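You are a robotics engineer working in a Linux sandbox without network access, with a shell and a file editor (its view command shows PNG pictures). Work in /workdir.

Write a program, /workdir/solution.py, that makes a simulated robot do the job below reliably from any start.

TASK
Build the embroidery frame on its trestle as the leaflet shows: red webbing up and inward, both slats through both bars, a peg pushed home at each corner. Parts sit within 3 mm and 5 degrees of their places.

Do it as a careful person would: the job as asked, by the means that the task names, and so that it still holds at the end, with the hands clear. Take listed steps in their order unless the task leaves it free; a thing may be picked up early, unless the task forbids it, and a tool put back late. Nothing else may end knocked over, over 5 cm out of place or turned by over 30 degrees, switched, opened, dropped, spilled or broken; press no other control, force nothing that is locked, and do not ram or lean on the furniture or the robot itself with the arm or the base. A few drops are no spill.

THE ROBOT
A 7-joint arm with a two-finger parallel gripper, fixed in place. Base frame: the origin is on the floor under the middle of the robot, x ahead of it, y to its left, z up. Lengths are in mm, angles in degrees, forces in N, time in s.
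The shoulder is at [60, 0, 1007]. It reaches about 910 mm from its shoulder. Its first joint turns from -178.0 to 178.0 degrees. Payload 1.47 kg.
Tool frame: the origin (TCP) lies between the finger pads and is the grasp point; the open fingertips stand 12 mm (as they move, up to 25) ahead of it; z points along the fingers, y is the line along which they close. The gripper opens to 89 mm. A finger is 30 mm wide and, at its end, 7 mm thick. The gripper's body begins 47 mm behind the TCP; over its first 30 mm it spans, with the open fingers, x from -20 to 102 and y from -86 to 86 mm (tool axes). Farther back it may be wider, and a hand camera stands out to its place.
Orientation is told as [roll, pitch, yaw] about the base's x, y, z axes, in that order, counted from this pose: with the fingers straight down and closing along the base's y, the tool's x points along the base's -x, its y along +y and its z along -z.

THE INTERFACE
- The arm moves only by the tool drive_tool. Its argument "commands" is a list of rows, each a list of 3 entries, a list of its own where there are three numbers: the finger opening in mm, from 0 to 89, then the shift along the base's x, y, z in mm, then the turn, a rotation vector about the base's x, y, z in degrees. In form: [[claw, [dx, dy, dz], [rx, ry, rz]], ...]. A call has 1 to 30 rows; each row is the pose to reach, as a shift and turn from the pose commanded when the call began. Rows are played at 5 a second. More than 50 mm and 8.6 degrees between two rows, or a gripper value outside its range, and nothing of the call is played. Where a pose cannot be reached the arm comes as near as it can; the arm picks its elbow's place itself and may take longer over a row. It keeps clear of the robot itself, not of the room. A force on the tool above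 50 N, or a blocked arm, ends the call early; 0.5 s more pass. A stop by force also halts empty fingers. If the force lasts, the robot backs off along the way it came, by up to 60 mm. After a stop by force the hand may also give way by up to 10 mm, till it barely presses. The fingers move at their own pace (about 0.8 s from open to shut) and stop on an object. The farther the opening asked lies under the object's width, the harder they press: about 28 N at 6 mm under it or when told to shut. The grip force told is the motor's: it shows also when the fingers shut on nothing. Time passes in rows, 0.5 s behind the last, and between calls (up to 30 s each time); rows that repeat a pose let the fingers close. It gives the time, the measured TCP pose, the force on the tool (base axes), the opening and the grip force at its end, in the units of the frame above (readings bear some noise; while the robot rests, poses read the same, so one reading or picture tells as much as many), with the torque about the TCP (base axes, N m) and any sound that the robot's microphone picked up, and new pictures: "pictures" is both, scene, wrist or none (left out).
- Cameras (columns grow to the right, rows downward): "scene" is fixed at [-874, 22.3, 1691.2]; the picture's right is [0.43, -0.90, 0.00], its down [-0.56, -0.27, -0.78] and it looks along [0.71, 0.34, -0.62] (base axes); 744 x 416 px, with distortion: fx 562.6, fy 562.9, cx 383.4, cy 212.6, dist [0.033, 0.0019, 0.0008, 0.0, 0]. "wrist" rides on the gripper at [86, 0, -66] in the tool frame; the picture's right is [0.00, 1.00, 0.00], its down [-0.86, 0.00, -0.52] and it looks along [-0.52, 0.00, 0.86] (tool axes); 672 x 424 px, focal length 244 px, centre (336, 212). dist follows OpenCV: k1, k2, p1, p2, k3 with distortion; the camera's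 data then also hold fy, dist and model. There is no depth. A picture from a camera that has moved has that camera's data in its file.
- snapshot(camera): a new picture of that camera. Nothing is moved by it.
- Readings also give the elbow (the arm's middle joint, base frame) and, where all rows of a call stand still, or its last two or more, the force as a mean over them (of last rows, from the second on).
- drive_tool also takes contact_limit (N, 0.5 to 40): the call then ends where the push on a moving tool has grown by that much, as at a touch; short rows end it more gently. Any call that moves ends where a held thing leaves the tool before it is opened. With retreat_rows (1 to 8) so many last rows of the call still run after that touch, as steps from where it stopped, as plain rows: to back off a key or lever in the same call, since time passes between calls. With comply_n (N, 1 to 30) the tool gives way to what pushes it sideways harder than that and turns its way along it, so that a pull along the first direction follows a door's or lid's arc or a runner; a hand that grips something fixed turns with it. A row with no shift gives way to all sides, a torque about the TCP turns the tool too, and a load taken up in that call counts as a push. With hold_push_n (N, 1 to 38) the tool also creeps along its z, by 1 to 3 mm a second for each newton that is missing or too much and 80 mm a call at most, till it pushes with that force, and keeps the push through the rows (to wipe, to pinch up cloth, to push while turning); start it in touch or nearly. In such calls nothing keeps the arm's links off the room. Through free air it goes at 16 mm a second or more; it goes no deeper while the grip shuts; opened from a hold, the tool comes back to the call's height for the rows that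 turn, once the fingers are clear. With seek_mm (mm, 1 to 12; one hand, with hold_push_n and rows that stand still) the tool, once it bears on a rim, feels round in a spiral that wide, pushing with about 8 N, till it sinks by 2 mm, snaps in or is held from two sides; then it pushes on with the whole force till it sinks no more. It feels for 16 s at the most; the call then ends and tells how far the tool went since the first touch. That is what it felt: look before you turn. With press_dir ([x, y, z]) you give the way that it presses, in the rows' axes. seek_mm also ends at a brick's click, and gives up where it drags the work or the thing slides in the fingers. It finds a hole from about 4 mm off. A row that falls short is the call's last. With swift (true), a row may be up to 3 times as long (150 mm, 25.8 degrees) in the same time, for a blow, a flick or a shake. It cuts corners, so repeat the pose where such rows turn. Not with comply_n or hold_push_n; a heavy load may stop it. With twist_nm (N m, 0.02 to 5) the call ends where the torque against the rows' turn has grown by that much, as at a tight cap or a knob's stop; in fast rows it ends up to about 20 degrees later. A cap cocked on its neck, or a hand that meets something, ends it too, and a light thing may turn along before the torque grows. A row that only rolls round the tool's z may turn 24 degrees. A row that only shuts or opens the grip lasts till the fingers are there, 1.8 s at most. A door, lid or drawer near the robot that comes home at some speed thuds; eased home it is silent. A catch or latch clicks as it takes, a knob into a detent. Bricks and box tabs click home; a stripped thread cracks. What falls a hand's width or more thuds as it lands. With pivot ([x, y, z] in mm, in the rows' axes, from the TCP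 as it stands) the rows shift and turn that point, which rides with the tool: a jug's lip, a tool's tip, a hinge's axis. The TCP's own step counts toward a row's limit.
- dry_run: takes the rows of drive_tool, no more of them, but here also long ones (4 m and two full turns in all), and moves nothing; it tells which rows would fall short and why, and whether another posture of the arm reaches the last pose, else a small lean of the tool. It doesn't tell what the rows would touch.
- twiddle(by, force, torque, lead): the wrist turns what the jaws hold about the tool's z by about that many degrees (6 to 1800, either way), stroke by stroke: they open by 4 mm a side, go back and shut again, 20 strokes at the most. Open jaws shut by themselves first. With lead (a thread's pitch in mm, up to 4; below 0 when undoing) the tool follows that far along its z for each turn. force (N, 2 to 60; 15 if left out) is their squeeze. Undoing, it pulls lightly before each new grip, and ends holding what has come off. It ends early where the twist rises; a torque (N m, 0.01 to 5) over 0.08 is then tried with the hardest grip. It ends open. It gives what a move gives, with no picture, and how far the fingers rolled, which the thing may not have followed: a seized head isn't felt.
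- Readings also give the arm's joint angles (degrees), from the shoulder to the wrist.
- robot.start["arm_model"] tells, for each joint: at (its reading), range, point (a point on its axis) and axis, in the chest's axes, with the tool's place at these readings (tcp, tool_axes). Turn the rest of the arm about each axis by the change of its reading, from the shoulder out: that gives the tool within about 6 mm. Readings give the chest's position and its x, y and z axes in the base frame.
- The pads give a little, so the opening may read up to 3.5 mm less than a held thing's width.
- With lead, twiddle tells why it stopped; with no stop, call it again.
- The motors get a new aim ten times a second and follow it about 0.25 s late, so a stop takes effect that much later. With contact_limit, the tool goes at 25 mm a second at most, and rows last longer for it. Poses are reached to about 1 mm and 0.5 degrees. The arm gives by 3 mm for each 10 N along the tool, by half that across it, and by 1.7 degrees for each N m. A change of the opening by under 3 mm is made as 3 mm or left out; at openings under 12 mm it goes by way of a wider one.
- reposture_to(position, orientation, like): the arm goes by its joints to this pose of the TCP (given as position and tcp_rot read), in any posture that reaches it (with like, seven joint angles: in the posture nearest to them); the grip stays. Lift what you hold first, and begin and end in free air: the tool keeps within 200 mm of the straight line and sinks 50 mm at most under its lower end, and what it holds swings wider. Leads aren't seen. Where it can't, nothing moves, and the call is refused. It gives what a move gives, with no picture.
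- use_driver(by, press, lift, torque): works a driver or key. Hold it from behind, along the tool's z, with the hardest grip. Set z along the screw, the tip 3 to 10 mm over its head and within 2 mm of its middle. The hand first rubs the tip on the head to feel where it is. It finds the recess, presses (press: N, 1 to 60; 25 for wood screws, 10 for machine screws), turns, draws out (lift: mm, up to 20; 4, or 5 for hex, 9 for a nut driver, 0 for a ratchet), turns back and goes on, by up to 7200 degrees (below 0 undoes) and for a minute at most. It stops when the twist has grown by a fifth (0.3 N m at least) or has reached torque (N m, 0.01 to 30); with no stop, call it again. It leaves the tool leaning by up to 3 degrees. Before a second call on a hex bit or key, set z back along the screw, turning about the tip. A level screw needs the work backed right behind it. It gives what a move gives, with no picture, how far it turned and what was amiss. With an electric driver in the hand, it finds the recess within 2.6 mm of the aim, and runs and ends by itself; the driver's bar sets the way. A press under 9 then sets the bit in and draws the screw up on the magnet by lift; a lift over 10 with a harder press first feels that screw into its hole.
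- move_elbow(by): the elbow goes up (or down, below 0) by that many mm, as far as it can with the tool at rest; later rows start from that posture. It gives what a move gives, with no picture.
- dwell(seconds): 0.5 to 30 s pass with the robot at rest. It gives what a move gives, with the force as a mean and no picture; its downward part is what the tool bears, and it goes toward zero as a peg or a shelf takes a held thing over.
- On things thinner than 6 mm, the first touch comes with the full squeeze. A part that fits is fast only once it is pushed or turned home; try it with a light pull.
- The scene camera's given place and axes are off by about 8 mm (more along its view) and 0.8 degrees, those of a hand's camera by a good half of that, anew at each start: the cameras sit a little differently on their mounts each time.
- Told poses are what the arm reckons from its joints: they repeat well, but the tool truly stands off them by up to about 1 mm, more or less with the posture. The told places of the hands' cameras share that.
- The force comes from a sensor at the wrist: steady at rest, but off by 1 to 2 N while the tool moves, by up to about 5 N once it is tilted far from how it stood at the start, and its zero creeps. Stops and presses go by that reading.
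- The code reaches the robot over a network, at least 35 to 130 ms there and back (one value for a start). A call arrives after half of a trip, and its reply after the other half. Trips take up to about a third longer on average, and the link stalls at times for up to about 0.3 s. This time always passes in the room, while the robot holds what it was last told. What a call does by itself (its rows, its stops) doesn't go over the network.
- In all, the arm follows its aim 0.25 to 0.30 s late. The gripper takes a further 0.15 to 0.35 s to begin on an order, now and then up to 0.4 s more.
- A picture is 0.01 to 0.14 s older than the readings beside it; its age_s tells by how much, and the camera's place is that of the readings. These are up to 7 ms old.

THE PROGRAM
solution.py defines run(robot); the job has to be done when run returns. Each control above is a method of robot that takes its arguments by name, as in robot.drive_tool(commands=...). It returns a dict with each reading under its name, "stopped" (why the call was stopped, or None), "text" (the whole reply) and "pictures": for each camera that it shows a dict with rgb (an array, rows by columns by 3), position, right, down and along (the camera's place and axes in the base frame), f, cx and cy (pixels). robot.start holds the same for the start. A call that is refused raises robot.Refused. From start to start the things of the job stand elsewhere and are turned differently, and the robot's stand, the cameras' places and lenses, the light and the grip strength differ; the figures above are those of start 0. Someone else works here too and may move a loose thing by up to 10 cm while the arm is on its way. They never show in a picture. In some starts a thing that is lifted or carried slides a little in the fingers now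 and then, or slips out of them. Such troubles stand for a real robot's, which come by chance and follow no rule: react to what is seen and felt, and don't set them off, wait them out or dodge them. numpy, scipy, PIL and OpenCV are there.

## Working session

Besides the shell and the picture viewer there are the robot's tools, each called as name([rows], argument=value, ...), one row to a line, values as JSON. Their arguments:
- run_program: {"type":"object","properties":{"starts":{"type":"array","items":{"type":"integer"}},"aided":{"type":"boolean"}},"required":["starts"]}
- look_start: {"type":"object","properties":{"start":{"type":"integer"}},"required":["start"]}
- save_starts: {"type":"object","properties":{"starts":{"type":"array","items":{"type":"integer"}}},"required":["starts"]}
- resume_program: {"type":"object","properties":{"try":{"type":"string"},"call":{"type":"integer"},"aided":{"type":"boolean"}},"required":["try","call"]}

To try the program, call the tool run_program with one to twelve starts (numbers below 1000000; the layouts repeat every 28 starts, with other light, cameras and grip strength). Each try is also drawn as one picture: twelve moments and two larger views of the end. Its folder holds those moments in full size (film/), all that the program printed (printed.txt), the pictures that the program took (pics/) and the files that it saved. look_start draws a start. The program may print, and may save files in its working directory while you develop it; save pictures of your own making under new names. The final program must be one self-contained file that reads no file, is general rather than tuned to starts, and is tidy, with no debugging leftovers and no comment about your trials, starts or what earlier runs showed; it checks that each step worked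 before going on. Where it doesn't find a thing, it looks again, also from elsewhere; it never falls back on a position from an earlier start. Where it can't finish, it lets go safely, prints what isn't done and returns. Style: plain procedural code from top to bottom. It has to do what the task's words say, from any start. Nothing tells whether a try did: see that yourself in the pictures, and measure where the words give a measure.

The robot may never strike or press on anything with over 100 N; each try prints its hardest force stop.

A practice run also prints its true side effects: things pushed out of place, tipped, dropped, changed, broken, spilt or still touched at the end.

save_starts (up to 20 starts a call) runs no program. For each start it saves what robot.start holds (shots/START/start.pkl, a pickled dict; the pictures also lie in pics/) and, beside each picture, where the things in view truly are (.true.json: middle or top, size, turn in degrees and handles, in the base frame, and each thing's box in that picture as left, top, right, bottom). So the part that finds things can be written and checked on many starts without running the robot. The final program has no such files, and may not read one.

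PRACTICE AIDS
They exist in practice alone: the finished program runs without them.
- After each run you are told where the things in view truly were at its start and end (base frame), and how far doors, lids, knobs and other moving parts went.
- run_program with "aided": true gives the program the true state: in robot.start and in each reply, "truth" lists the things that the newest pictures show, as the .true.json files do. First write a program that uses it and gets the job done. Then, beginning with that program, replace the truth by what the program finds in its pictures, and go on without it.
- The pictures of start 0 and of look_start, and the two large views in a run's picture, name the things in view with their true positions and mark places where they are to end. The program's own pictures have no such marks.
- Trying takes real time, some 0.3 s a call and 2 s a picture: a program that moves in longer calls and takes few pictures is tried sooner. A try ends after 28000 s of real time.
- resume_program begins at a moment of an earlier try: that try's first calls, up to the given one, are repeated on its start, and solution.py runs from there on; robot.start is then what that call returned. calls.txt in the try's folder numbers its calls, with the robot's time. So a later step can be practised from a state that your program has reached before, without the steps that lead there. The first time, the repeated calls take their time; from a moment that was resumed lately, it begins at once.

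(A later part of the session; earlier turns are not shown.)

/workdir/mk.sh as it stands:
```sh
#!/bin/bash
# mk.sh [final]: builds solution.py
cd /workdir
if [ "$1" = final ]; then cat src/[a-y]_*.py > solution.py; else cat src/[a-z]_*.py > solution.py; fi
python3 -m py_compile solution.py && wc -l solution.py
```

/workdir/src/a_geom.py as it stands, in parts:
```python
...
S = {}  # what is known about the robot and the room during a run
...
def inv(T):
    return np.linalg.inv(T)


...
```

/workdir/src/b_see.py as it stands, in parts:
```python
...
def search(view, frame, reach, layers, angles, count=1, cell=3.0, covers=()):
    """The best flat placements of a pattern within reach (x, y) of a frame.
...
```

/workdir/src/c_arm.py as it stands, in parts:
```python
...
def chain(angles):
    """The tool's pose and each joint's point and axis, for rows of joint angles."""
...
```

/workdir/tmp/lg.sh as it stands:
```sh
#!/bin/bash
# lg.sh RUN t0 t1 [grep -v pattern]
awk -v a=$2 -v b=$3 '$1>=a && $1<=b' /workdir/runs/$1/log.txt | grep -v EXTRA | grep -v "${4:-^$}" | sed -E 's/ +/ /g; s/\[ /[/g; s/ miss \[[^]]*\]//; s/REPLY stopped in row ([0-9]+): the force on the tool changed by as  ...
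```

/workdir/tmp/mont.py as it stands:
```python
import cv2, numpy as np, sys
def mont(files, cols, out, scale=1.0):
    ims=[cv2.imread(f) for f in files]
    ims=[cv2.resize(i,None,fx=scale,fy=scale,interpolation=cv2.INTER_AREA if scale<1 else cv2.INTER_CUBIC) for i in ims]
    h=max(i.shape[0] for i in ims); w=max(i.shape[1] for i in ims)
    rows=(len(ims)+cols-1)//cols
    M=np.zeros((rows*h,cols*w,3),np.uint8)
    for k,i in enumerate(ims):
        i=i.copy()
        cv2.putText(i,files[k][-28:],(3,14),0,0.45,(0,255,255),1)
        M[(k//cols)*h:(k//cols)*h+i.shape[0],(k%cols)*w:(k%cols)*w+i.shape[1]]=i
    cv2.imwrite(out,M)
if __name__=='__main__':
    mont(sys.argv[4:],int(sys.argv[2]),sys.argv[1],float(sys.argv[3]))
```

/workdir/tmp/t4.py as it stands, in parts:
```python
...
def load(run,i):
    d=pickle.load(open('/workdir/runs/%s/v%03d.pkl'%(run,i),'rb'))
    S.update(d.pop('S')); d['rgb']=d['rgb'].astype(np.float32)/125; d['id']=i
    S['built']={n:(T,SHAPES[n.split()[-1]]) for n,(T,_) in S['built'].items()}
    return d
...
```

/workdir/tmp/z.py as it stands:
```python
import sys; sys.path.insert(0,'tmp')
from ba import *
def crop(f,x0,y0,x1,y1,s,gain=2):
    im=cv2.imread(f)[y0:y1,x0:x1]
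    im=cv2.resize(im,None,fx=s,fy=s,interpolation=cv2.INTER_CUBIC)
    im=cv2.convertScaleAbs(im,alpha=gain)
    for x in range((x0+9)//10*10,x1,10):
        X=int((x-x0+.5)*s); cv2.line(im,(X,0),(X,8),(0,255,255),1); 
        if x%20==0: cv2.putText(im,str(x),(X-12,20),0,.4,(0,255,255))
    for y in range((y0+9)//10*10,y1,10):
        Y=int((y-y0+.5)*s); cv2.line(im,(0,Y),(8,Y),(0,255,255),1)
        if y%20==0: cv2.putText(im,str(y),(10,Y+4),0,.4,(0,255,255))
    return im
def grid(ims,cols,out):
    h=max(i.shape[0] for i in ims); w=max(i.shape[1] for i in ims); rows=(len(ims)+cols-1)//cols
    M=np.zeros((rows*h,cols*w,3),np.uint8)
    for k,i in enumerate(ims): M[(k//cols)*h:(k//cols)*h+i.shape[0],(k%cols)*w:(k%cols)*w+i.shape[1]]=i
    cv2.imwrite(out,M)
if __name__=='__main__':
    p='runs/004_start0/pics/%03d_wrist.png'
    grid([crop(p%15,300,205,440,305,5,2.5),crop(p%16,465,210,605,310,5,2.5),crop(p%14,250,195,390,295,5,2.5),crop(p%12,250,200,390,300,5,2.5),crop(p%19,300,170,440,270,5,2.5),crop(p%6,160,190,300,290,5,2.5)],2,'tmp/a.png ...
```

View /workdir/tmp/a.png

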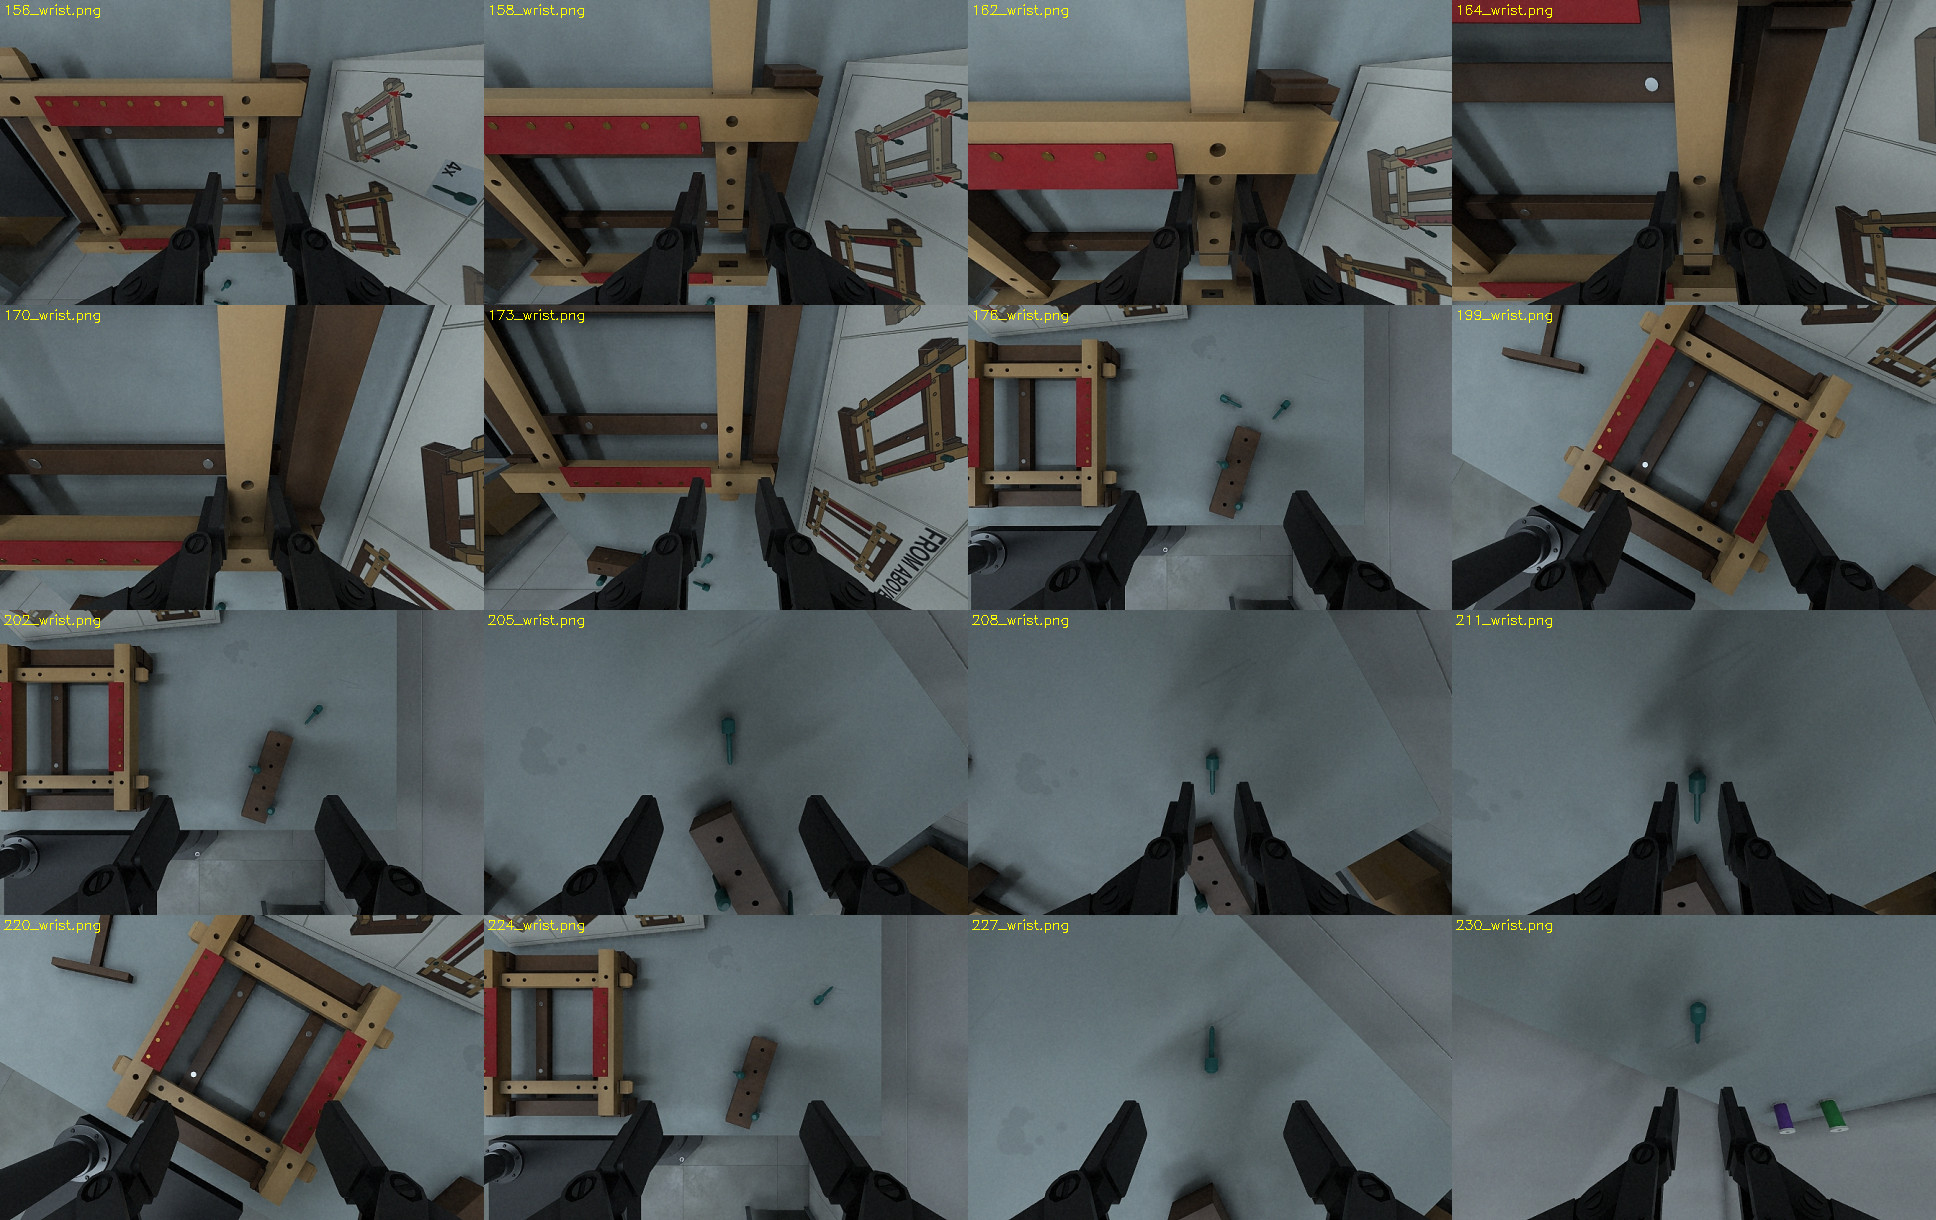

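```bash
cd /workdir/runs/029_start27 && sed -n 176,222p calls.txt | tr '\n' ';'; ls film; python3 - <<'E'
import json,glob,os
for i in (180,183,185,199,205,208,211,220):
    j=json.load(open('pics/%03d_wrist.json'%i)); print(i,[round(x) for x in j['position']],[round(x,2) for x in j['along']])
E
cd pics; python3 /workdir/tmp/mont.py /workdir/tmp/a.png 3 0.9 180_wrist.png 183_wrist.png 185_wrist.png 176_wrist.png 202_wrist.png 199_wrist.png
```

```text
176 315.9 s drive_tool;177 317.4 s drive_tool;178 318.5 s drive_tool;179 320.0 s drive_tool;180 321.7 s drive_tool;181 322.8 s drive_tool;182 324.6 s drive_tool;183 327.1 s reposture_to;184 328.0 s drive_tool;185 329.2 s drive_tool;186 330.9 s reposture_to;187 331.9 s drive_tool;188 333.5 s drive_tool;189 335.8 s reposture_to;190 336.7 s drive_tool;191 338.8 s drive_tool;192 342.7 s reposture_to;193 343.6 s drive_tool;194 346.5 s drive_tool;195 347.4 s drive_tool;196 350.3 s drive_tool;197 351.6 s drive_tool;198 352.8 s drive_tool;199 354.0 s drive_tool;200 356.5 s reposture_to;201 358.3 s reposture_to;202 359.4 s drive_tool;203 360.3 s drive_tool;204 361.2 s drive_tool;205 362.1 s drive_tool;206 363.0 s drive_tool;207 364.0 s drive_tool;208 364.9 s drive_tool;209 369.3 s drive_tool;210 370.6 s drive_tool;211 372.1 s drive_tool;212 373.2 s drive_tool;213 374.9 s drive_tool;214 378.2 s reposture_to;215 379.1 s drive_tool;216 380.0 s drive_tool;217 381.3 s drive_tool;218 385.4 s drive_tool;219 386.5 s drive_tool;220 387.4 s drive_tool;221 388.5 s drive_tool;222 390.4 s drive_tool;00_0s.png
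01_33s.png
02_84s.png
03_124s.png
04_202s.png
05_280s.png
06_429s.png
07_590s.png
08_728s.png
09_850s.png
10_1055s.png
11_1181s.png
180 [407, 496, 938] [0.0, -0.0, -1.0]
183 [313, 543, 890] [0.68, -0.34, -0.65]
185 [313, 544, 839] [0.68, -0.34, -0.66]
199 [50, 416, 1021] [0.0, -0.0, -1.0]
205 [539, 483, 938] [-0.14, -0.14, -0.98]
208 [582, 533, 936] [-0.22, -0.24, -0.94]
211 [583, 533, 883] [-0.22, -0.24, -0.94]
220 [50, 416, 1021] [-0.0, -0.0, -1.0]
```

View /workdir/tmp/a.png

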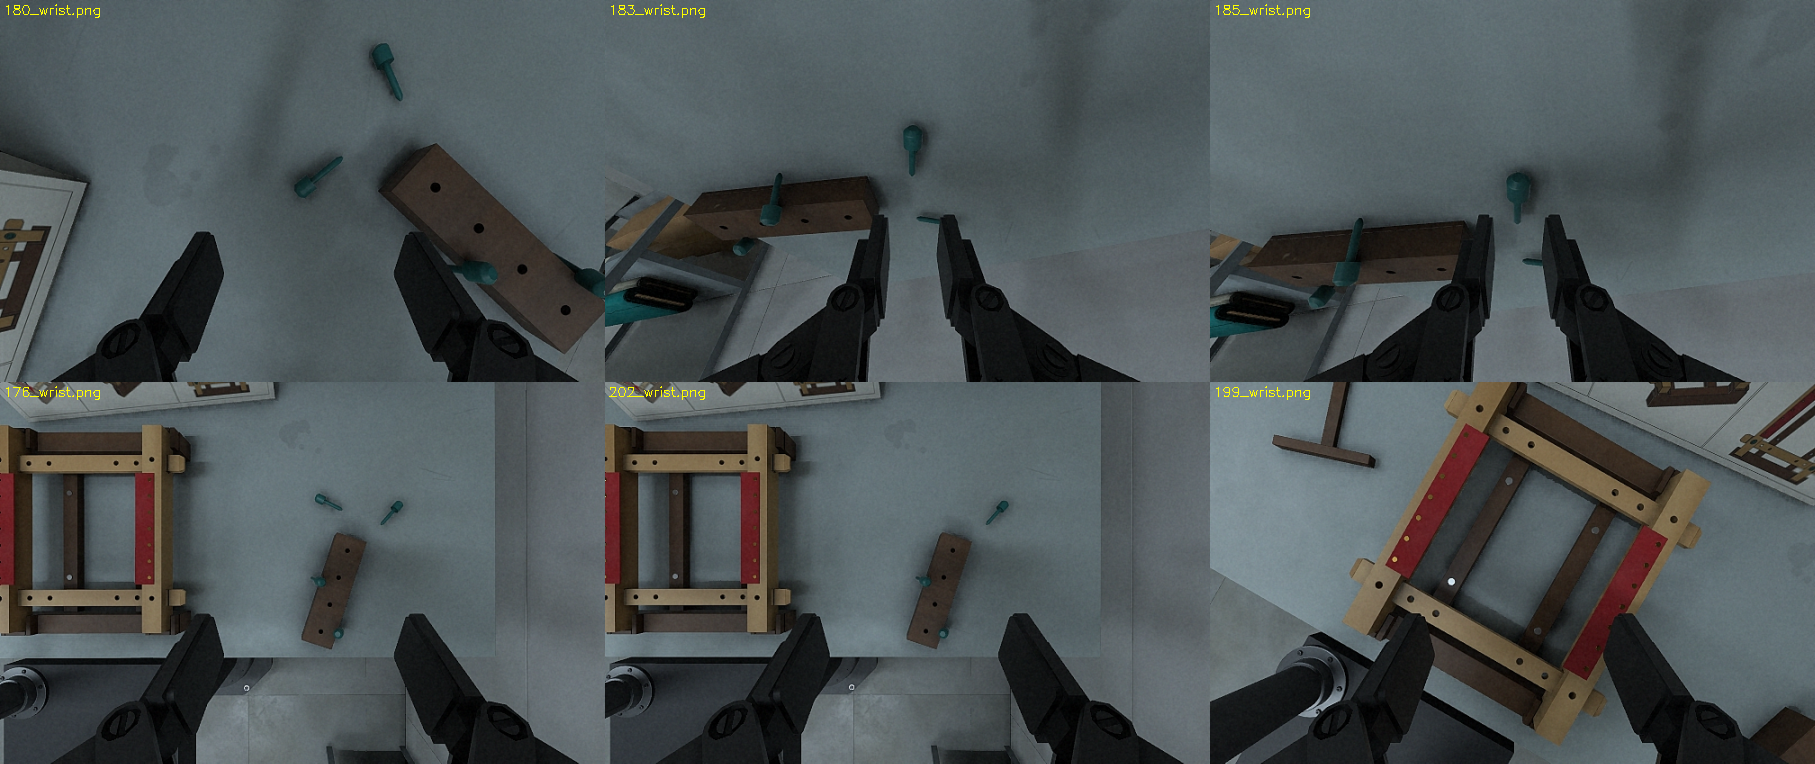

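```bash
cd /workdir && ./mk.sh
```

```text
1749 solution.py
```

run_program(starts=[27], aided=true)

```text
start 27: the program ran to its end; ended at 696 s after 391 calls; force stops 0; side effects: none; picture: runs/030_start27/film.png
truly, at the start (base frame, mm): frame bar middle [224.0, 396.0, 755.0], turned 10.0 degrees; frame slat middle [-283.0, 493.0, 755.0], turned 108.0 degrees; frame bar middle [331.0, 442.0, 755.0], turned -1.0 degrees; frame slat middle [-222.0, 512.0, 755.0], turned 108.0 degrees; corner peg middle [437.0, 278.0, 764.0], turned -54.0 degrees; corner peg middle [399.0, 360.0, 764.0], turned 91.0 degrees; corner peg middle [526.0, 472.0, 747.0], turned 138.0 degrees; corner peg middle [422.0, 489.0, 747.0], turned -116.0 degrees; corner peg block middle [427.0, 343.0, 755.0], turned -18.0 degrees
truly, at the end (base frame, mm): frame bar middle [-56.0, 436.0, 789.0], turned 0.0 degrees; frame slat middle [50.0, 536.0, 787.0], turned 180.0 degrees; frame bar middle [156.0, 436.0, 789.0], turned -180.0 degrees; frame slat middle [50.0, 337.0, 787.0], turned 0.0 degrees; corner peg middle [-61.0, 337.0, 793.0], turned 167.0 degrees; corner peg middle [160.0, 336.0, 793.0], turned 12.0 degrees; corner peg middle [-60.0, 536.0, 793.0], turned -60.0 degrees; corner peg middle [160.0, 535.0, 793.0], turned -107.0 degrees; leaflet middle [113.0, 745.0, 873.0], turned 5.0 degrees; slat rest middle [-253.0, 503.0, 746.0], turned 18.0 degrees; corner peg block middle [433.0, 341.0, 755.0], turned -19.0 degrees
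Trying again: the near left peg isn't in its hole
The frame is built.
calls 383 looks 96 cpu 43 ['598']
```

```bash
cd /workdir && W=165 tmp/lg.sh 030_start27 425 625 | grep -v "easiest\|claw\|fit block\|find_parts" | awk '{k=$2 $3 $4; if (k==p && $2=="fit") {n++; if(n>1) next} else n=0; p=k; print}' | head -130
```

```text
 428 TOUCH row 16
 428 move False limit 30 [-110.48 100.81 102.12] [-0.48 0.81 23.82] F [0.2 -0.4 3.2] [83 25 22 108 -12 49 141]
 429 move True [-109.08 99.34 146.72] [0.92 -0.7 -0.58] F [0.7 -0.1 0.4] [82 21 23 105 -10 56 139]
 430 look 59 tool [-109.08 99.04 146.42 -0.21 0.38 150.03] gap 0.0
 430 see_peg (-1, 1) -0.0
 431 move True [-108.89 99.38 197.02] [0.2 0.3 0.6] F [0.4 0.3 0. ] [82 18 24 101 -8 63 138]
 438 reposture [330.7 -99.86 279. ] [41 -16 -4 132 32 48 -71] like off 2.0
 439 look 60 tool [330.5 -99.56 278.9 23.98 24.24 -87.65] gap 88.8
 439 find_pegs () [[358, -80, 8, 80, 50, 50], [387, -167, 8, 38, -104, -104]]
 439 plan_peg 5.5 [358. -80. 8. 80. 50. 50.] ((18, 6, False), 'tilt 0', 'skew -0')
 439 plan_peg 5.5 [387. -167. 8. 38. -104. -104.] ((18, 6, False), 'tilt 0', 'skew 0')
 445 reposture [318.5 -71.18 95.58] [61 10 -2 132 -50 39 113] like off 1.0
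 446 look 61 tool [318.4 -71.08 95.58 -44.23 5.56 159.9 ] gap 88.8
 446 find_pegs () [[388, -176, 8, 90, 3, 3], [356, -79, 8, 79, 52, 52]]
 446 fit peg [61] share 0.41 [356.11 -79.08 7.6 78.5 52.31 52.29] moved [0.05 0. 0.05 0. 0.47 0. ]
 447 reposture [247.7 -59.91 106.36] [66 4 2 138 -50 41 114] like off 3.0
 448 look 62 tool [248.4 -59.51 106.16 -46.55 3.13 167.31] gap 88.8
 448 fit peg [61, 62] share 0.38 [357. -79.09 7.6 77.96 53.49 53.47] moved [0.34 0. 0.83 0.01 1.56 -0. ]
 448 fit other [61, 62] share 0.91 [355.09 -78.64 38.2 1.9 4.63 0.01] moved [-1. 0.23 -1.39 1.94 4.63 -0.02]
 448 triangulated [356.11 -79.08 7.6 78.5 52.31 52.29] [355.09 -78.64 38.2 1.9 4.63 0.01]
 448 plan_peg 0.2 [355. -79. 38. 2. 5. 0.] ((27, 15, True), 'tilt 0', 'skew 5')
 454 reposture [355.4 -78.93 142.29] [42 11 4 118 -1 51 -14] like off 3.0
 455 look 63 tool [355. -78.84 141.99 -0.24 0.11 -119.87] gap 27.3
 455 fit other [63] share 0.86 [354.79 -79.1 38.27 2. 4.5 -0.01] moved [-0.3 -0.45 0.07 0.1 -0.13 -0.01]
 458 move True limit 4 [354.71 -78.97 89.29] [-0.04 0.12 -0.59] F [-0.3 0.4 0.3] [42 16 4 122 -2 42 -13]
 458 look 64 tool [354.81 -78.67 89.79 0.3 0.14 -119.87] gap 27.3
 458 fit other [64] share 0.68 [354.71 -79.75 38.29 1.99 4.6 -0.01] moved [-0.08 -0.65 0.03 -0.01 0.09 0. ]
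 461 move True limit 4 [354.31 -79.49 57.19] [-0.39 0.27 0.3 ] F [0.1 0.2 0.2] [45 19 1 123 -1 38 -13]
 463 PICKED peg 4
 464 move True [354.21 -80.05 114.39] [-0.1 -0.5 -0.7] F [0.3 0.1 0.5] [45 13 1 120 -1 46 -14]
 468 reposture [110.32 -118.83 173.69] [69 -19 3 144 2 60 101] like off 3.0
 469 move True [110.92 -117.96 135.49] [0.29 0.43 0.67] F [0.7 0.4 0.8] [68 -15 4 148 2 52 101]
 470 look 65 tool [110.52 -117.86 135.19 1.01 7.07 149.96] gap 14.7
 470 fit peg [65] share 0.75 [108.49 -120.04 118. 3.04 3.17 149.92] moved [0.92 1.19 1.63 2.81 -1.54 -0.09]
 470 fit peg [65] share 0.65 [109.46 -121.19 112.18 10.49 1.07 149.77] moved [-0.45 1.33 -0.21 2.73 -7.25 0. ]
 471 move True [116.71 -101.06 132.98] [0.86 0.2 0.02] F [0.2 0.4 0.3] [68 -14 3 148 3 48 100]
 472 move True [115.31 -101.76 132.68] [-0.36 -0.62 -0.3 ] F [0.3 0.2 0. ] [68 -14 4 148 3 48 100]
 473 look 66 tool [115.41 -101.66 132.68 1.96 2.17 149.62] gap 14.7
 473 fit peg [66] share 0.89 [109.64 -100.57 112.72 -0.21 1. 149.79] moved [-0.09 0.11 0.02 0.64 0.14 0. ]
 473 fit bar [66] share 0.80 [109.98 0.32 48.28 0.01 -0.05 179.93] moved [0.02 -0.32 0.28 -0.03 -0.01 -0.07]
 474 move True [115.71 -100.76 128.38] [0.1 0.3 0.21] F [0.6 0.3 0.5] [68 -14 3 149 4 46 99]
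 478 TOUCH row 15
 478 move False limit 10 [115.71 -100.07 118.18] [-0. 0.71 19.8 ] F [0.3 0.8 0.9] [68 -12 4 149 4 44 99]
 479 move True [115.61 -100.55 135.98] [-0.1 -0.5 -0.17] F [0.2 0.2 0.1] [68 -15 4 148 4 47 99]
 480 move True [115.62 -121.35 136.49] [-0.14 -0.03 0.54] F [0.3 0.6 0.6] [67 -18 4 152 3 48 98]
 480 look 67 tool [115.62 -121.25 136.39 2.01 1.33 150.22] gap 14.7
 480 fit peg [67] share 0.94 [110.06 -119.94 116.4 -0.75 0.55 150.38] moved [-0.12 -0.15 -0.03 0.18 0.5 0. ]
 481 move True [115.61 -101.76 132.78] [-0.09 -0.22 -0.16] F [0.4 0.4 0.3] [67 -14 4 149 4 47 99]
 482 look 68 tool [115.51 -102.16 132.78 2.46 0.92 149.72] gap 14.7
 482 fit peg [68] share 0.93 [109.82 -100.59 112.97 -0.29 0.39 149.88] moved [0.09 -0.04 0.15 0.17 0.04 0. ]
 482 fit bar [68] share 0.79 [110.18 0.29 48.14 0. -0.04 179.92] moved [-0.18 -0.29 0.14 -0.02 -0. -0.08]
 483 move True [116.41 -101.56 127.58] [0.62 -0.14 -0.31] F [0.2 0.7 0.4] [67 -14 4 149 4 45 98]
 486 TOUCH row 13
 486 move False limit 10 [116.32 -100.87 118.18] [-0.1 0.71 20.6 ] F [0.1 0. 1.1] [67 -12 4 150 5 43 98]
 487 move True [116.31 -101.35 135.58] [0. -0.5 -0.29] F [0. 0.2 0.5] [67 -15 4 149 5 47 98]
 488 move True [115.62 -121.45 135.49] [-0.12 0.22 -0.3 ] F [0.3 0.6 -0.1] [66 -19 4 152 5 47 97]
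 489 look 69 tool [115.62 -121.15 135.49 3.04 0.48 149.72] gap 14.7
 489 fit peg [69] share 0.87 [109.8 -119.27 115.92 -0.07 0.16 149.88] moved [0.1 -0.14 0.19 0.08 0.3 0. ]
 489 fit peg [69] share 0.87 [108.25 -118.59 114.01 -0.69 0.11 149.88] moved [1.64 -0.01 2.27 -0.07 0.74 0.01]
 490 move True [115.31 -102.36 132.18] [-0.52 -0.44 -0.39] F [0.2 0.3 0.4] [66 -15 5 149 5 46 98]
 491 move True [116.51 -101.96 133.18] [0.7 -0.17 0.6 ] F [0. 0.6 0.4] [66 -15 5 149 5 46 98]
 492 look 70 tool [116.41 -101.96 133.18 3.04 0.48 149.72] gap 14.7
 492 fit peg [70] share 0.89 [110.78 -100.24 113.4 -0.09 0.42 149.88] moved [-0.25 0.04 -0.2 0.18 0.07 0. ]
 492 fit bar [70] share 0.83 [110.42 0.09 48.08 0. -0.01 179.93] moved [-0.42 -0.09 0.08 -0.01 -0. -0.07]
 493 move True [117.21 -101.26 128.18] [-0.23 0.48 0.34] F [0.6 0.3 0.5] [66 -14 5 149 4 45 98]
 497 TOUCH row 15
 497 move False limit 10 [117.32 -100.87 118.18] [0.1 0.41 20. ] F [0. -0.1 1.4] [66 -13 5 150 5 43 98]
 498 move True [117.21 -101.85 135.58] [-0.1 -1. -0.3] F [0.1 0.4 0.5] [66 -15 5 149 5 46 98]
 499 move True [115.12 -121.86 135.29] [-0.51 -0.04 -0.48] F [0.4 0.5 0.1] [66 -19 5 152 6 47 96]
 500 look 71 tool [115.42 -121.36 135.39 3.46 -0.05 149.71] gap 14.7
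 500 fit peg [71] share 0.90 [109.7 -119.41 115.9 0.38 -0.15 149.87] moved [0.05 -0.05 0.25 -0.01 -0.05 0. ]
 500 move True [115.21 -101.86 133.08] [-0.43 0.02 0.55] F [0.3 0.4 0.4] [66 -15 6 149 5 46 98]
 501 move True [116.21 -101.56 132.68] [0.52 0.03 0.15] F [0.5 0.2 0.4] [65 -14 6 149 5 46 98]
 502 look 72 tool [116.11 -101.56 132.78 3.01 0.35 149.72] gap 14.7
 502 fit peg [72] share 0.93 [110.53 -99.75 113.24 -0.11 0.41 149.88] moved [-0.05 -0.01 -0. 0.11 0.06 0. ]
 502 fit bar [72] share 0.80 [110.26 0.25 48.15 0.01 -0.02 179.93] moved [-0.26 -0.25 0.15 -0.02 -0. -0.07]
 503 move True [114.01 -101.46 127.68] [-0.22 0.22 0.03] F [0.4 0.1 0.3] [66 -14 6 150 6 45 98]
 504 move True [114.42 -102.46 127.48] [-0.11 -0.58 -0.13] F [0.4 0.1 0.1] [66 -14 6 150 6 45 97]
 510 move True limit 10 [113.32 -101.38 97.88] [-1.1 1.1 0.4] F [-3.3 1.3 2.7] [65 -10 7 152 6 39 98]
 513 move True [114.71 -102.55 149.78] [1.5 -1.2 -0.3] F [0.4 0.5 0.2] [64 -17 7 148 6 49 97]
 516 reposture [110.21 -99.63 172.78] [70 -19 3 146 1 53 73] like off 3.0
 517 move True [110.01 -100.45 146.88] [0.02 -0.5 -0.42] F [0.1 0.2 0.7] [70 -17 3 148 1 48 72]
 518 look 73 tool [109.91 -100.45 147.38 0.17 0.1 -179.97] gap 0.0
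 518 see_peg (1, -1) 0.2
 519 move True [109.62 -100.28 106.88] [-0.38 -0.3 -0.58] F [0.2 -0.3 0.3] [70 -11 4 151 1 41 73]
 522 TOUCH row 14
 522 move False limit 30 [109.52 -99.18 102.38] [-0.48 0.82 24.08] F [0.2 -0.8 3.5] [69 -10 4 151 1 40 73]
 523 move True [109.41 -100.75 147.08] [-0.58 -0.8 -0.22] F [0.5 0.3 0.5] [69 -17 5 148 2 48 72]
 524 look 74 tool [109.21 -100.65 146.88 0.01 -0.22 -179.97] gap 0.0
 524 see_peg (1, -1) 0.1
 525 move True [109.21 -100.52 196.38] [0. 0.1 -0.5] F [0.4 0.1 0.4] [68 -21 5 143 2 58 72]
 531 reposture [330.5 -100.46 278.2 ] [41 -16 -3 133 32 48 -71] like off 2.0
 532 look 75 tool [330.3 -100.36 278.1 24.39 24.13 -87.53] gap 88.8
 532 find_pegs () [[394, -170, 8, 58, -85, -85]]
 532 plan_peg 4.5 [394. -170. 8. 58. -85. -85.] ((27, 15, False), 'tilt 0', 'skew 0')
 535 reposture [396.87 -210.05 95.78] [26 6 -5 137 52 40 -116] like off 5.0
 536 look 76 tool [397.37 -210.05 96.28 22.92 25.04 -83. ] gap 88.8
 536 find_pegs () [[386, -156, 8, 46, -97, -97]]
 536 fit peg [76] share 0.44 [385.88 -155.9 7.64 45.07 -97.64 -97.9 ] moved [-0.09 -0. 0.07 -0.11 -0.57 0. ]
 539 reposture [345.54 -151.74 135.33] [38 -2 2 136 1 40 0] like off 5.0
 542 reposture [282.93 -120.69 106.11] [45 0 15 143 -50 41 115] like off 15.0
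 543 look 77 tool [283.23 -120.69 106.31 -44.09 6.49 159.16] gap 88.8
 543 fit peg [76, 77] share 0.29 [385.61 -155.68 7.64 47.88 -95. -95.27] moved [0.01 0. 0.35 -0. 3.92 0. ]
 543 fit other [76, 77] share 0.96 [387.68 -160.28 40.66 12.1 -18.54 -103.09] moved [0.91 0.16 -3.14 4.15 -1.61 -0.01]
 543 triangulated [385.88 -155.9 7.64 45.07 -97.64 -97.9 ] [387.68 -160.28 40.66 12.1 -18.54 -103.09]
 543 plan_peg 0.0 [388. -160. 41. 12. -19. -103.] ((27, 15, True), 'tilt 0', 'skew -4')
 551 reposture [388.04 -160.12 144.74] [34 6 2 125 0 50 -114] like off 2.0
 552 look 78 tool [387.84 -160.22 144.54 0.09 0.06 -30.27] gap 27.3
 552 fit other [78] share 1.00 [387.79 -160.21 40.68 12.24 -18.89 -103.06] moved [-0.1 0.1 -0.01 0.32 -0.09 0. ]
 555 move True limit 4 [387.45 -160.25 91.94] [-0.25 -0.13 -0.33] F [0.3 0.2 0.6] [34 11 2 128 -1 41 -113]
 556 look 79 tool [387.45 -160.15 92.24 -0.34 -0.35 -29.77] gap 27.3
 556 fit other [79] share 0.96 [387.6 -160.05 40.62 12.65 -18.62 -102.99] moved [-0.11 -0.23 0.02 0.03 0.43 -0. ]
 559 move True limit 4 [387.85 -160.47 59.34] [0.39 -0.36 0.13] F [0.4 0.2 0.4] [34 15 2 129 -1 36 -113]
 560 PICKED peg 5
 561 move True [387.24 -160.54 114.74] [-0.6 -0.3 -0.4] F [0.3 -0.2 0.5] [33 8 3 127 0 44 -114]
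 564 reposture [-106.88 -112.54 172.86] [78 -8 24 133 14 72 -144] like off 3.0
 566 move True [-108.08 -115.06 133.86] [-0.38 -1.3 0.03] F [0.5 0.5 0.5] [78 -5 25 137 14 65 -144]
 567 look 80 tool [-107.98 -114.96 133.86 -13.08 15.34 58.86] gap 14.7
 567 fit peg [80] share 0.83 [-110.14 -122.3 115.4 -1.3 -0.63 60.03] moved [-0.91 -0.7 -0.62 -1.46 0.18 -0.01]
 567 fit peg [80] share 0.86 [-109.6 -121.42 113.19 -1.64 -0.26 60.02] moved [1.43 -0.49 0.94 -1.57 0.64 -0.01]
 569 move True [-103.89 -86.97 127.85] [-0.17 -0.22 0.53] F [0.7 0.8 0.4] [75 14 23 119 14 80 -147]
 570 look 81 tool [-103.69 -87.17 126.85 -22.63 31.54 56.89] gap 14.7
 570 fit bar [81] share 0.97 [-110.27 0.29 48.04 -0.01 -0. 0.01] moved [-0.27 0.29 0.04 -0.01 -0. 0.01]
 570 move True [-104.39 -85.57 123.54] [-0.41 0.89 1.19] F [0.9 1.1 0.2] [75 15 23 119 14 79 -147]
 572 move True [-103.99 -86.77 121.85] [-0.07 -0.48 -0.46] F [0.7 1.3 0.2] [75 15 23 120 14 79 -147]
 574 TOUCH row 10
 574 move False limit 10 [-104.39 -85.77 115.84] [-0.4 1.02 24. ] F [0.6 1. 1.1] [78 16 20 119 14 78 -148]
 575 move True [-104.09 -86.36 130.14] [0.3 -0.6 -0.21] F [0.4 1.2 0.6] [78 14 20 119 15 80 -148]
 576 move True [-102.88 -107.56 130.86] [0.84 -0.81 0.55] F [0.7 1. 0.5] [77 10 21 124 16 79 -149]
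 577 look 82 tool [-102.98 -107.36 130.86 -22.71 31.75 57.04] gap 14.7
```

```bash
cd /workdir && W=165 tmp/lg.sh 030_start27 577 660 | grep -v "easiest\|claw\|fit block\|find_parts\|fit bar\|fit trestle\|fit slat\|out_of_place\|move True\|reposture" | awk '{k=$2 $3 $4; if (k==p && $2=="fit") {n++; if(n>1) next} else n=0; p=k; print}' | head -40;  python3 tmp/show.py 030_start27 3 65 -65 66 -66 80 -80 -81 82 -82 230,170,440,340 >/dev/null
```

```text
 577 look 82 tool [-102.98 -107.36 130.86 -22.71 31.75 57.04] gap 14.7
 577 fit peg [82] share 0.00 [-109.12 -120.81 117.03 -1.43 2.13 60.23] moved [-0.08 -0.2 0.46 -0.11 2.35 0.24]
 577 fit peg [82] share 0.47 [-109.74 -122.02 114.14 0.23 -0.38 60.34] moved [0.98 -0.06 0.75 0.06 -0.52 0.34]
 580 look 83 tool [-100.9 -80.96 127.44 -35.59 53.53 53.22] gap 14.7
 598 look 84 tool [-109.99 -100.56 147.55 -0.3 0.13 -59.97] gap 0.0
 598 see_peg (-1, -1) inf
 598 MISHAP the near left peg isn't in its hole
 605 look 85 tool [20.19 -54.27 178.24 16.18 28.07 -58.45] gap 88.8
 605 see_peg (1, -1) 0.0
 605 see_peg (-1, 1) 0.0
 605 see_peg (1, 1) -0.4
 605 CHECK doubted []
 611 look 86 tool [330.5 -99.46 278.6 24.19 24.21 -87.86] gap 88.8
 611 find_pegs () []
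 616 NO JOINT WAY [-269.41 -94.7 298.35 -138.67 -80.07 -38.44]
 616 GO_STRAIGHT False
 622 GO_STRAIGHT True
 622 NO JOINT WAY [-269.41 -94.7 298.35 -138.67 -80.07 -38.44]
 627 REPLY None | clock: 627.0 position: [-159.6, 398.9, 1042.8] tcp_rot: [-2.1, 30.8, -115.7] ft_force: [0.6, -0.4, 0.7] ft_torque: [-0.01, 0.13, 0.07] finger_gap: 
 627 move False limit 10 [-209.43 -37.2 302.8 ] [59.98 57.5 4.45] F [0.6 -0.4 0.7] [158 -18 -24 127 -41 62 87]
 627 GO_STRAIGHT False
 627 NO JOINT WAY [-215.35 -79.49 298.34 -38.76 -144.61 -10.7 ]
 627 GO_STRAIGHT False
 627 GO_STRAIGHT False
 627 NO JOINT WAY [-215.35 -79.49 298.34 -38.76 -144.61 -10.7 ]
 627 GO_STRAIGHT False
 633 look 87 tool [-249.34 -30.12 298.09 8.08 30.38 -29.5 ] gap 88.8
 633 find_pegs () [[-79, -115, 8, 18, 118, 118]]
 633 plan_peg 28.0 [-79. -115. 8. 18. 118. 118.] None
 638 look 88 tool [-5.17 -133.52 119.59 1.09 8.13 -14.36] gap 88.8
 638 find_pegs () [[-141, -135, 8, 89, -12, -12], [-124, -88, 8, 22, 115, 115]]
 638 fit peg [88] share 0.59 [-124.1 -87.04 7.54 21.99 115.42 115.5 ] moved [0.12 -0. 0.71 -0.04 0.01 -0. ]
 641 look 89 tool [-13.48 -105.72 129.57 3.36 7.39 -49.09] gap 88.8
 641 fit peg [88, 89] share 0.00 [-124.1 -87.04 7.54 21.99 115.42 115.5 ] moved [0. 0. 0. -0. 0. 0.]
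 641 fit peg [88, 89] share 0.99 [-110.95 -98.23 70.65 18.62 117.87 117.32] moved [2.6 -0.9 -1.34 0.23 2.01 0. ]
 641 triangulated [-124.1 -87.04 7.54 21.99 115.42 115.5 ] [-110.95 -98.23 70.65 18.62 117.87 117.32]
 641 plan_peg 0.6 [-111. -98. 71. 19. 118. 117.] ((27, 15, np.True_), 'tilt 18', 'skew 0')
 646 look 90 tool [-110.59 -95.84 176.65 -16.94 -12.19 -106.99] gap 26.7
 646 fit peg [90] share 1.00 [-111. -97.81 70.64 18.72 117.69 117.35] moved [0.17 -0.01 0.38 -0.1 -0.12 0. ]
 650 look 91 tool [-110.09 -96.17 125.85 -16.84 -12.13 -107. ] gap 26.7
```

View /workdir/tmp/a.png

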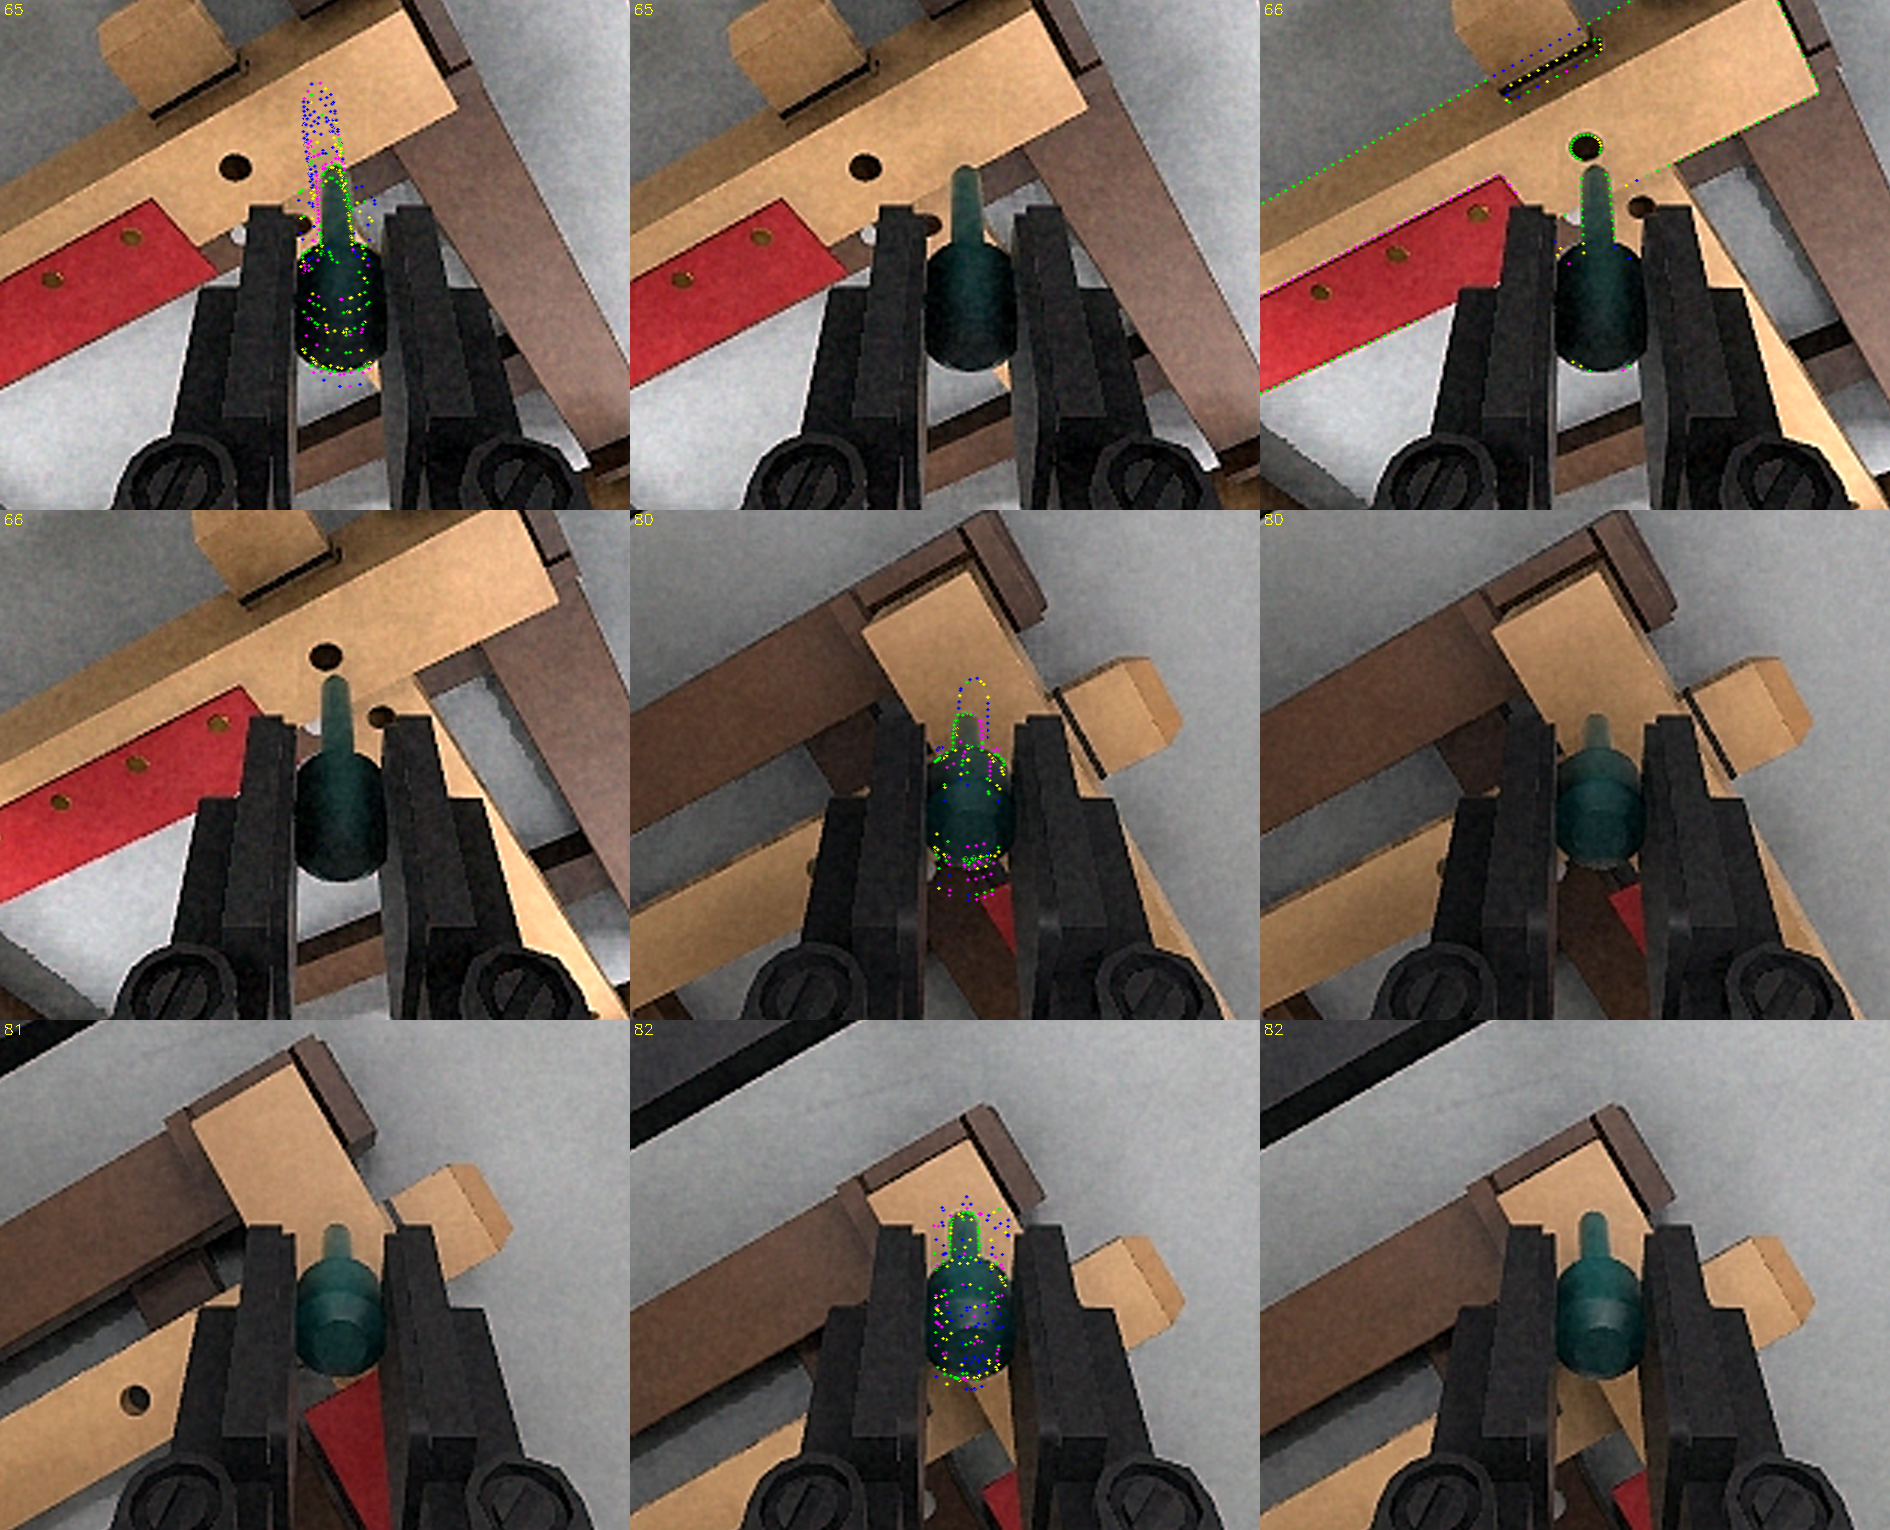

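```bash
cd /workdir; cat > tmp/t5.py <<'E'
exec(open('/workdir/tmp/dev.py').read())
import re
rows=[]
for d in sorted(glob.glob('runs/02[678]_start*')+glob.glob('runs/030_*')):
    dd=pickle.load(open(d+'/v010.pkl','rb')); S.update(dd['S']); F=inv(S['frame'])
    held=False; q=None; path=[]
    for line in open(d+'/log.txt'):
        t=float(line[:5]) if line[:5].strip().isdigit() else None
        if 'PICKED peg' in line: held=True; path=[]; t0=t
        m=re.search(r'(reposture|move).*\[\s*((?:-?\d+\s+){6}-?\d+)\s*\]',line)
        if m:
            q2=np.array(m[2].split(),float)
            if held and m[1]=='reposture':
                P=chain(np.linspace(q,q2,20))[0]; p=np.array([(F@T@[0,0,20,1])[:3] for T in P]); path.append((p,t-tp))
            q=q2; tp=t
        if held and path and (' look ' in line or 'MISHAP' in line or 'limit 4' in line):
            p=np.vstack([a for a,_ in path]); L=np.linalg.norm(np.diff(p,axis=0),axis=1).sum(); T=sum(b for _,b in path)
            rows.append((p[:,1].min(),p[:,1].max(),p[:,0].max(),p[:,2].max(),L,T,len(path),min(p[0,1],p[-1,1]))); held=False
            if 'slipped' in line: print(d,'slip at',t-t0,'s',p[0].round(),p[-1].round())
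R=np.array(rows); print(len(R))
for i,n in enumerate('ymin ymax xmax zmax length time legs yends'.split()): print(n,np.percentile(R[:,i],[0,5,25,50,75,95,100]).round())
print('below -150:',(R[:,0]<-150).sum(),' and ends above -140:',((R[:,0]<-150)&(R[:,7]>-140)).sum())
E
python3 tmp/t5.py; grep -h -B4 "peg has slipped" runs/01[3-5]*/log.txt runs/02[678]*/log.txt | grep -v "fit \|look" | cut -c1-130 | head -60
```

```text
runs/026_start40 slip at 8.0 s [ 369. -154.   95.] [253.  23. 163.]
132
ymin [-193. -160. -120.  -86.   -4.   49.  117.]
ymax [-118.  -51.   -1.   78.  121.  167.  276.]
xmax [-107.  220.  281.  357.  427.  488.  521.]
zmax [ 87.  93. 102. 153. 156. 232. 238.]
length [ 65. 107. 212. 301. 437. 642. 710.]
time [ 2.  3.  4.  6. 12. 14. 15.]
legs [1. 1. 1. 2. 2. 2. 2.]
yends [-193. -160. -120.  -86.   -4.   49.  117.]
below -150: 13  and ends above -140: 0
  583   move True limit None [274.46  -2.13 115.06] miss [ 0.18 -0.11  0.06] [ 0.14 -0.42 -0.  ] F [-0.7 -0.3  0.3] [ 18  38  -2  
  583   easiest 3.25 of 22
  585   REPLY the held thing left the tool; the commanded pose is now the measured one | clock: 584.9 position: [586.7, 191.4, 869
  585   HEARD thud
  585 MISHAP the peg has slipped out of the fingers
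--
  381   easiest 1.54 of 80
  384   reposture [263.2    9.24 167.56] [ 52  30   8  94  49  58 -20] like off 2.0
  386   REPLY the held thing left the tool; the commanded pose is now the measured one | clock: 385.9 position: [234.0, 622.6, 902
  386   HEARD thud
  386 MISHAP the peg has slipped out of the fingers
--
  764   move True limit 5 [465.62 131.89  29.3 ] miss [-0.  0.  0.] [ 0.71  0.28 -0.1 ] F [0.3 0.1 0.1] [ 13  58   4  73 -14  19  
  766   move True limit None [465.22 131.36 113.  ] miss [-0.17  0.11 -0.  ] [-0.43 -0.57 -1.8 ] F [ 0.3  0.1 -0.3] [ 12  50   6  
  766   easiest 0.77 of 336
  779   REPLY the held thing left the tool; the commanded pose is now the measured one | clock: 779.0 position: [757.6, 238.1, 849
  779 MISHAP the peg has slipped out of the fingers
```

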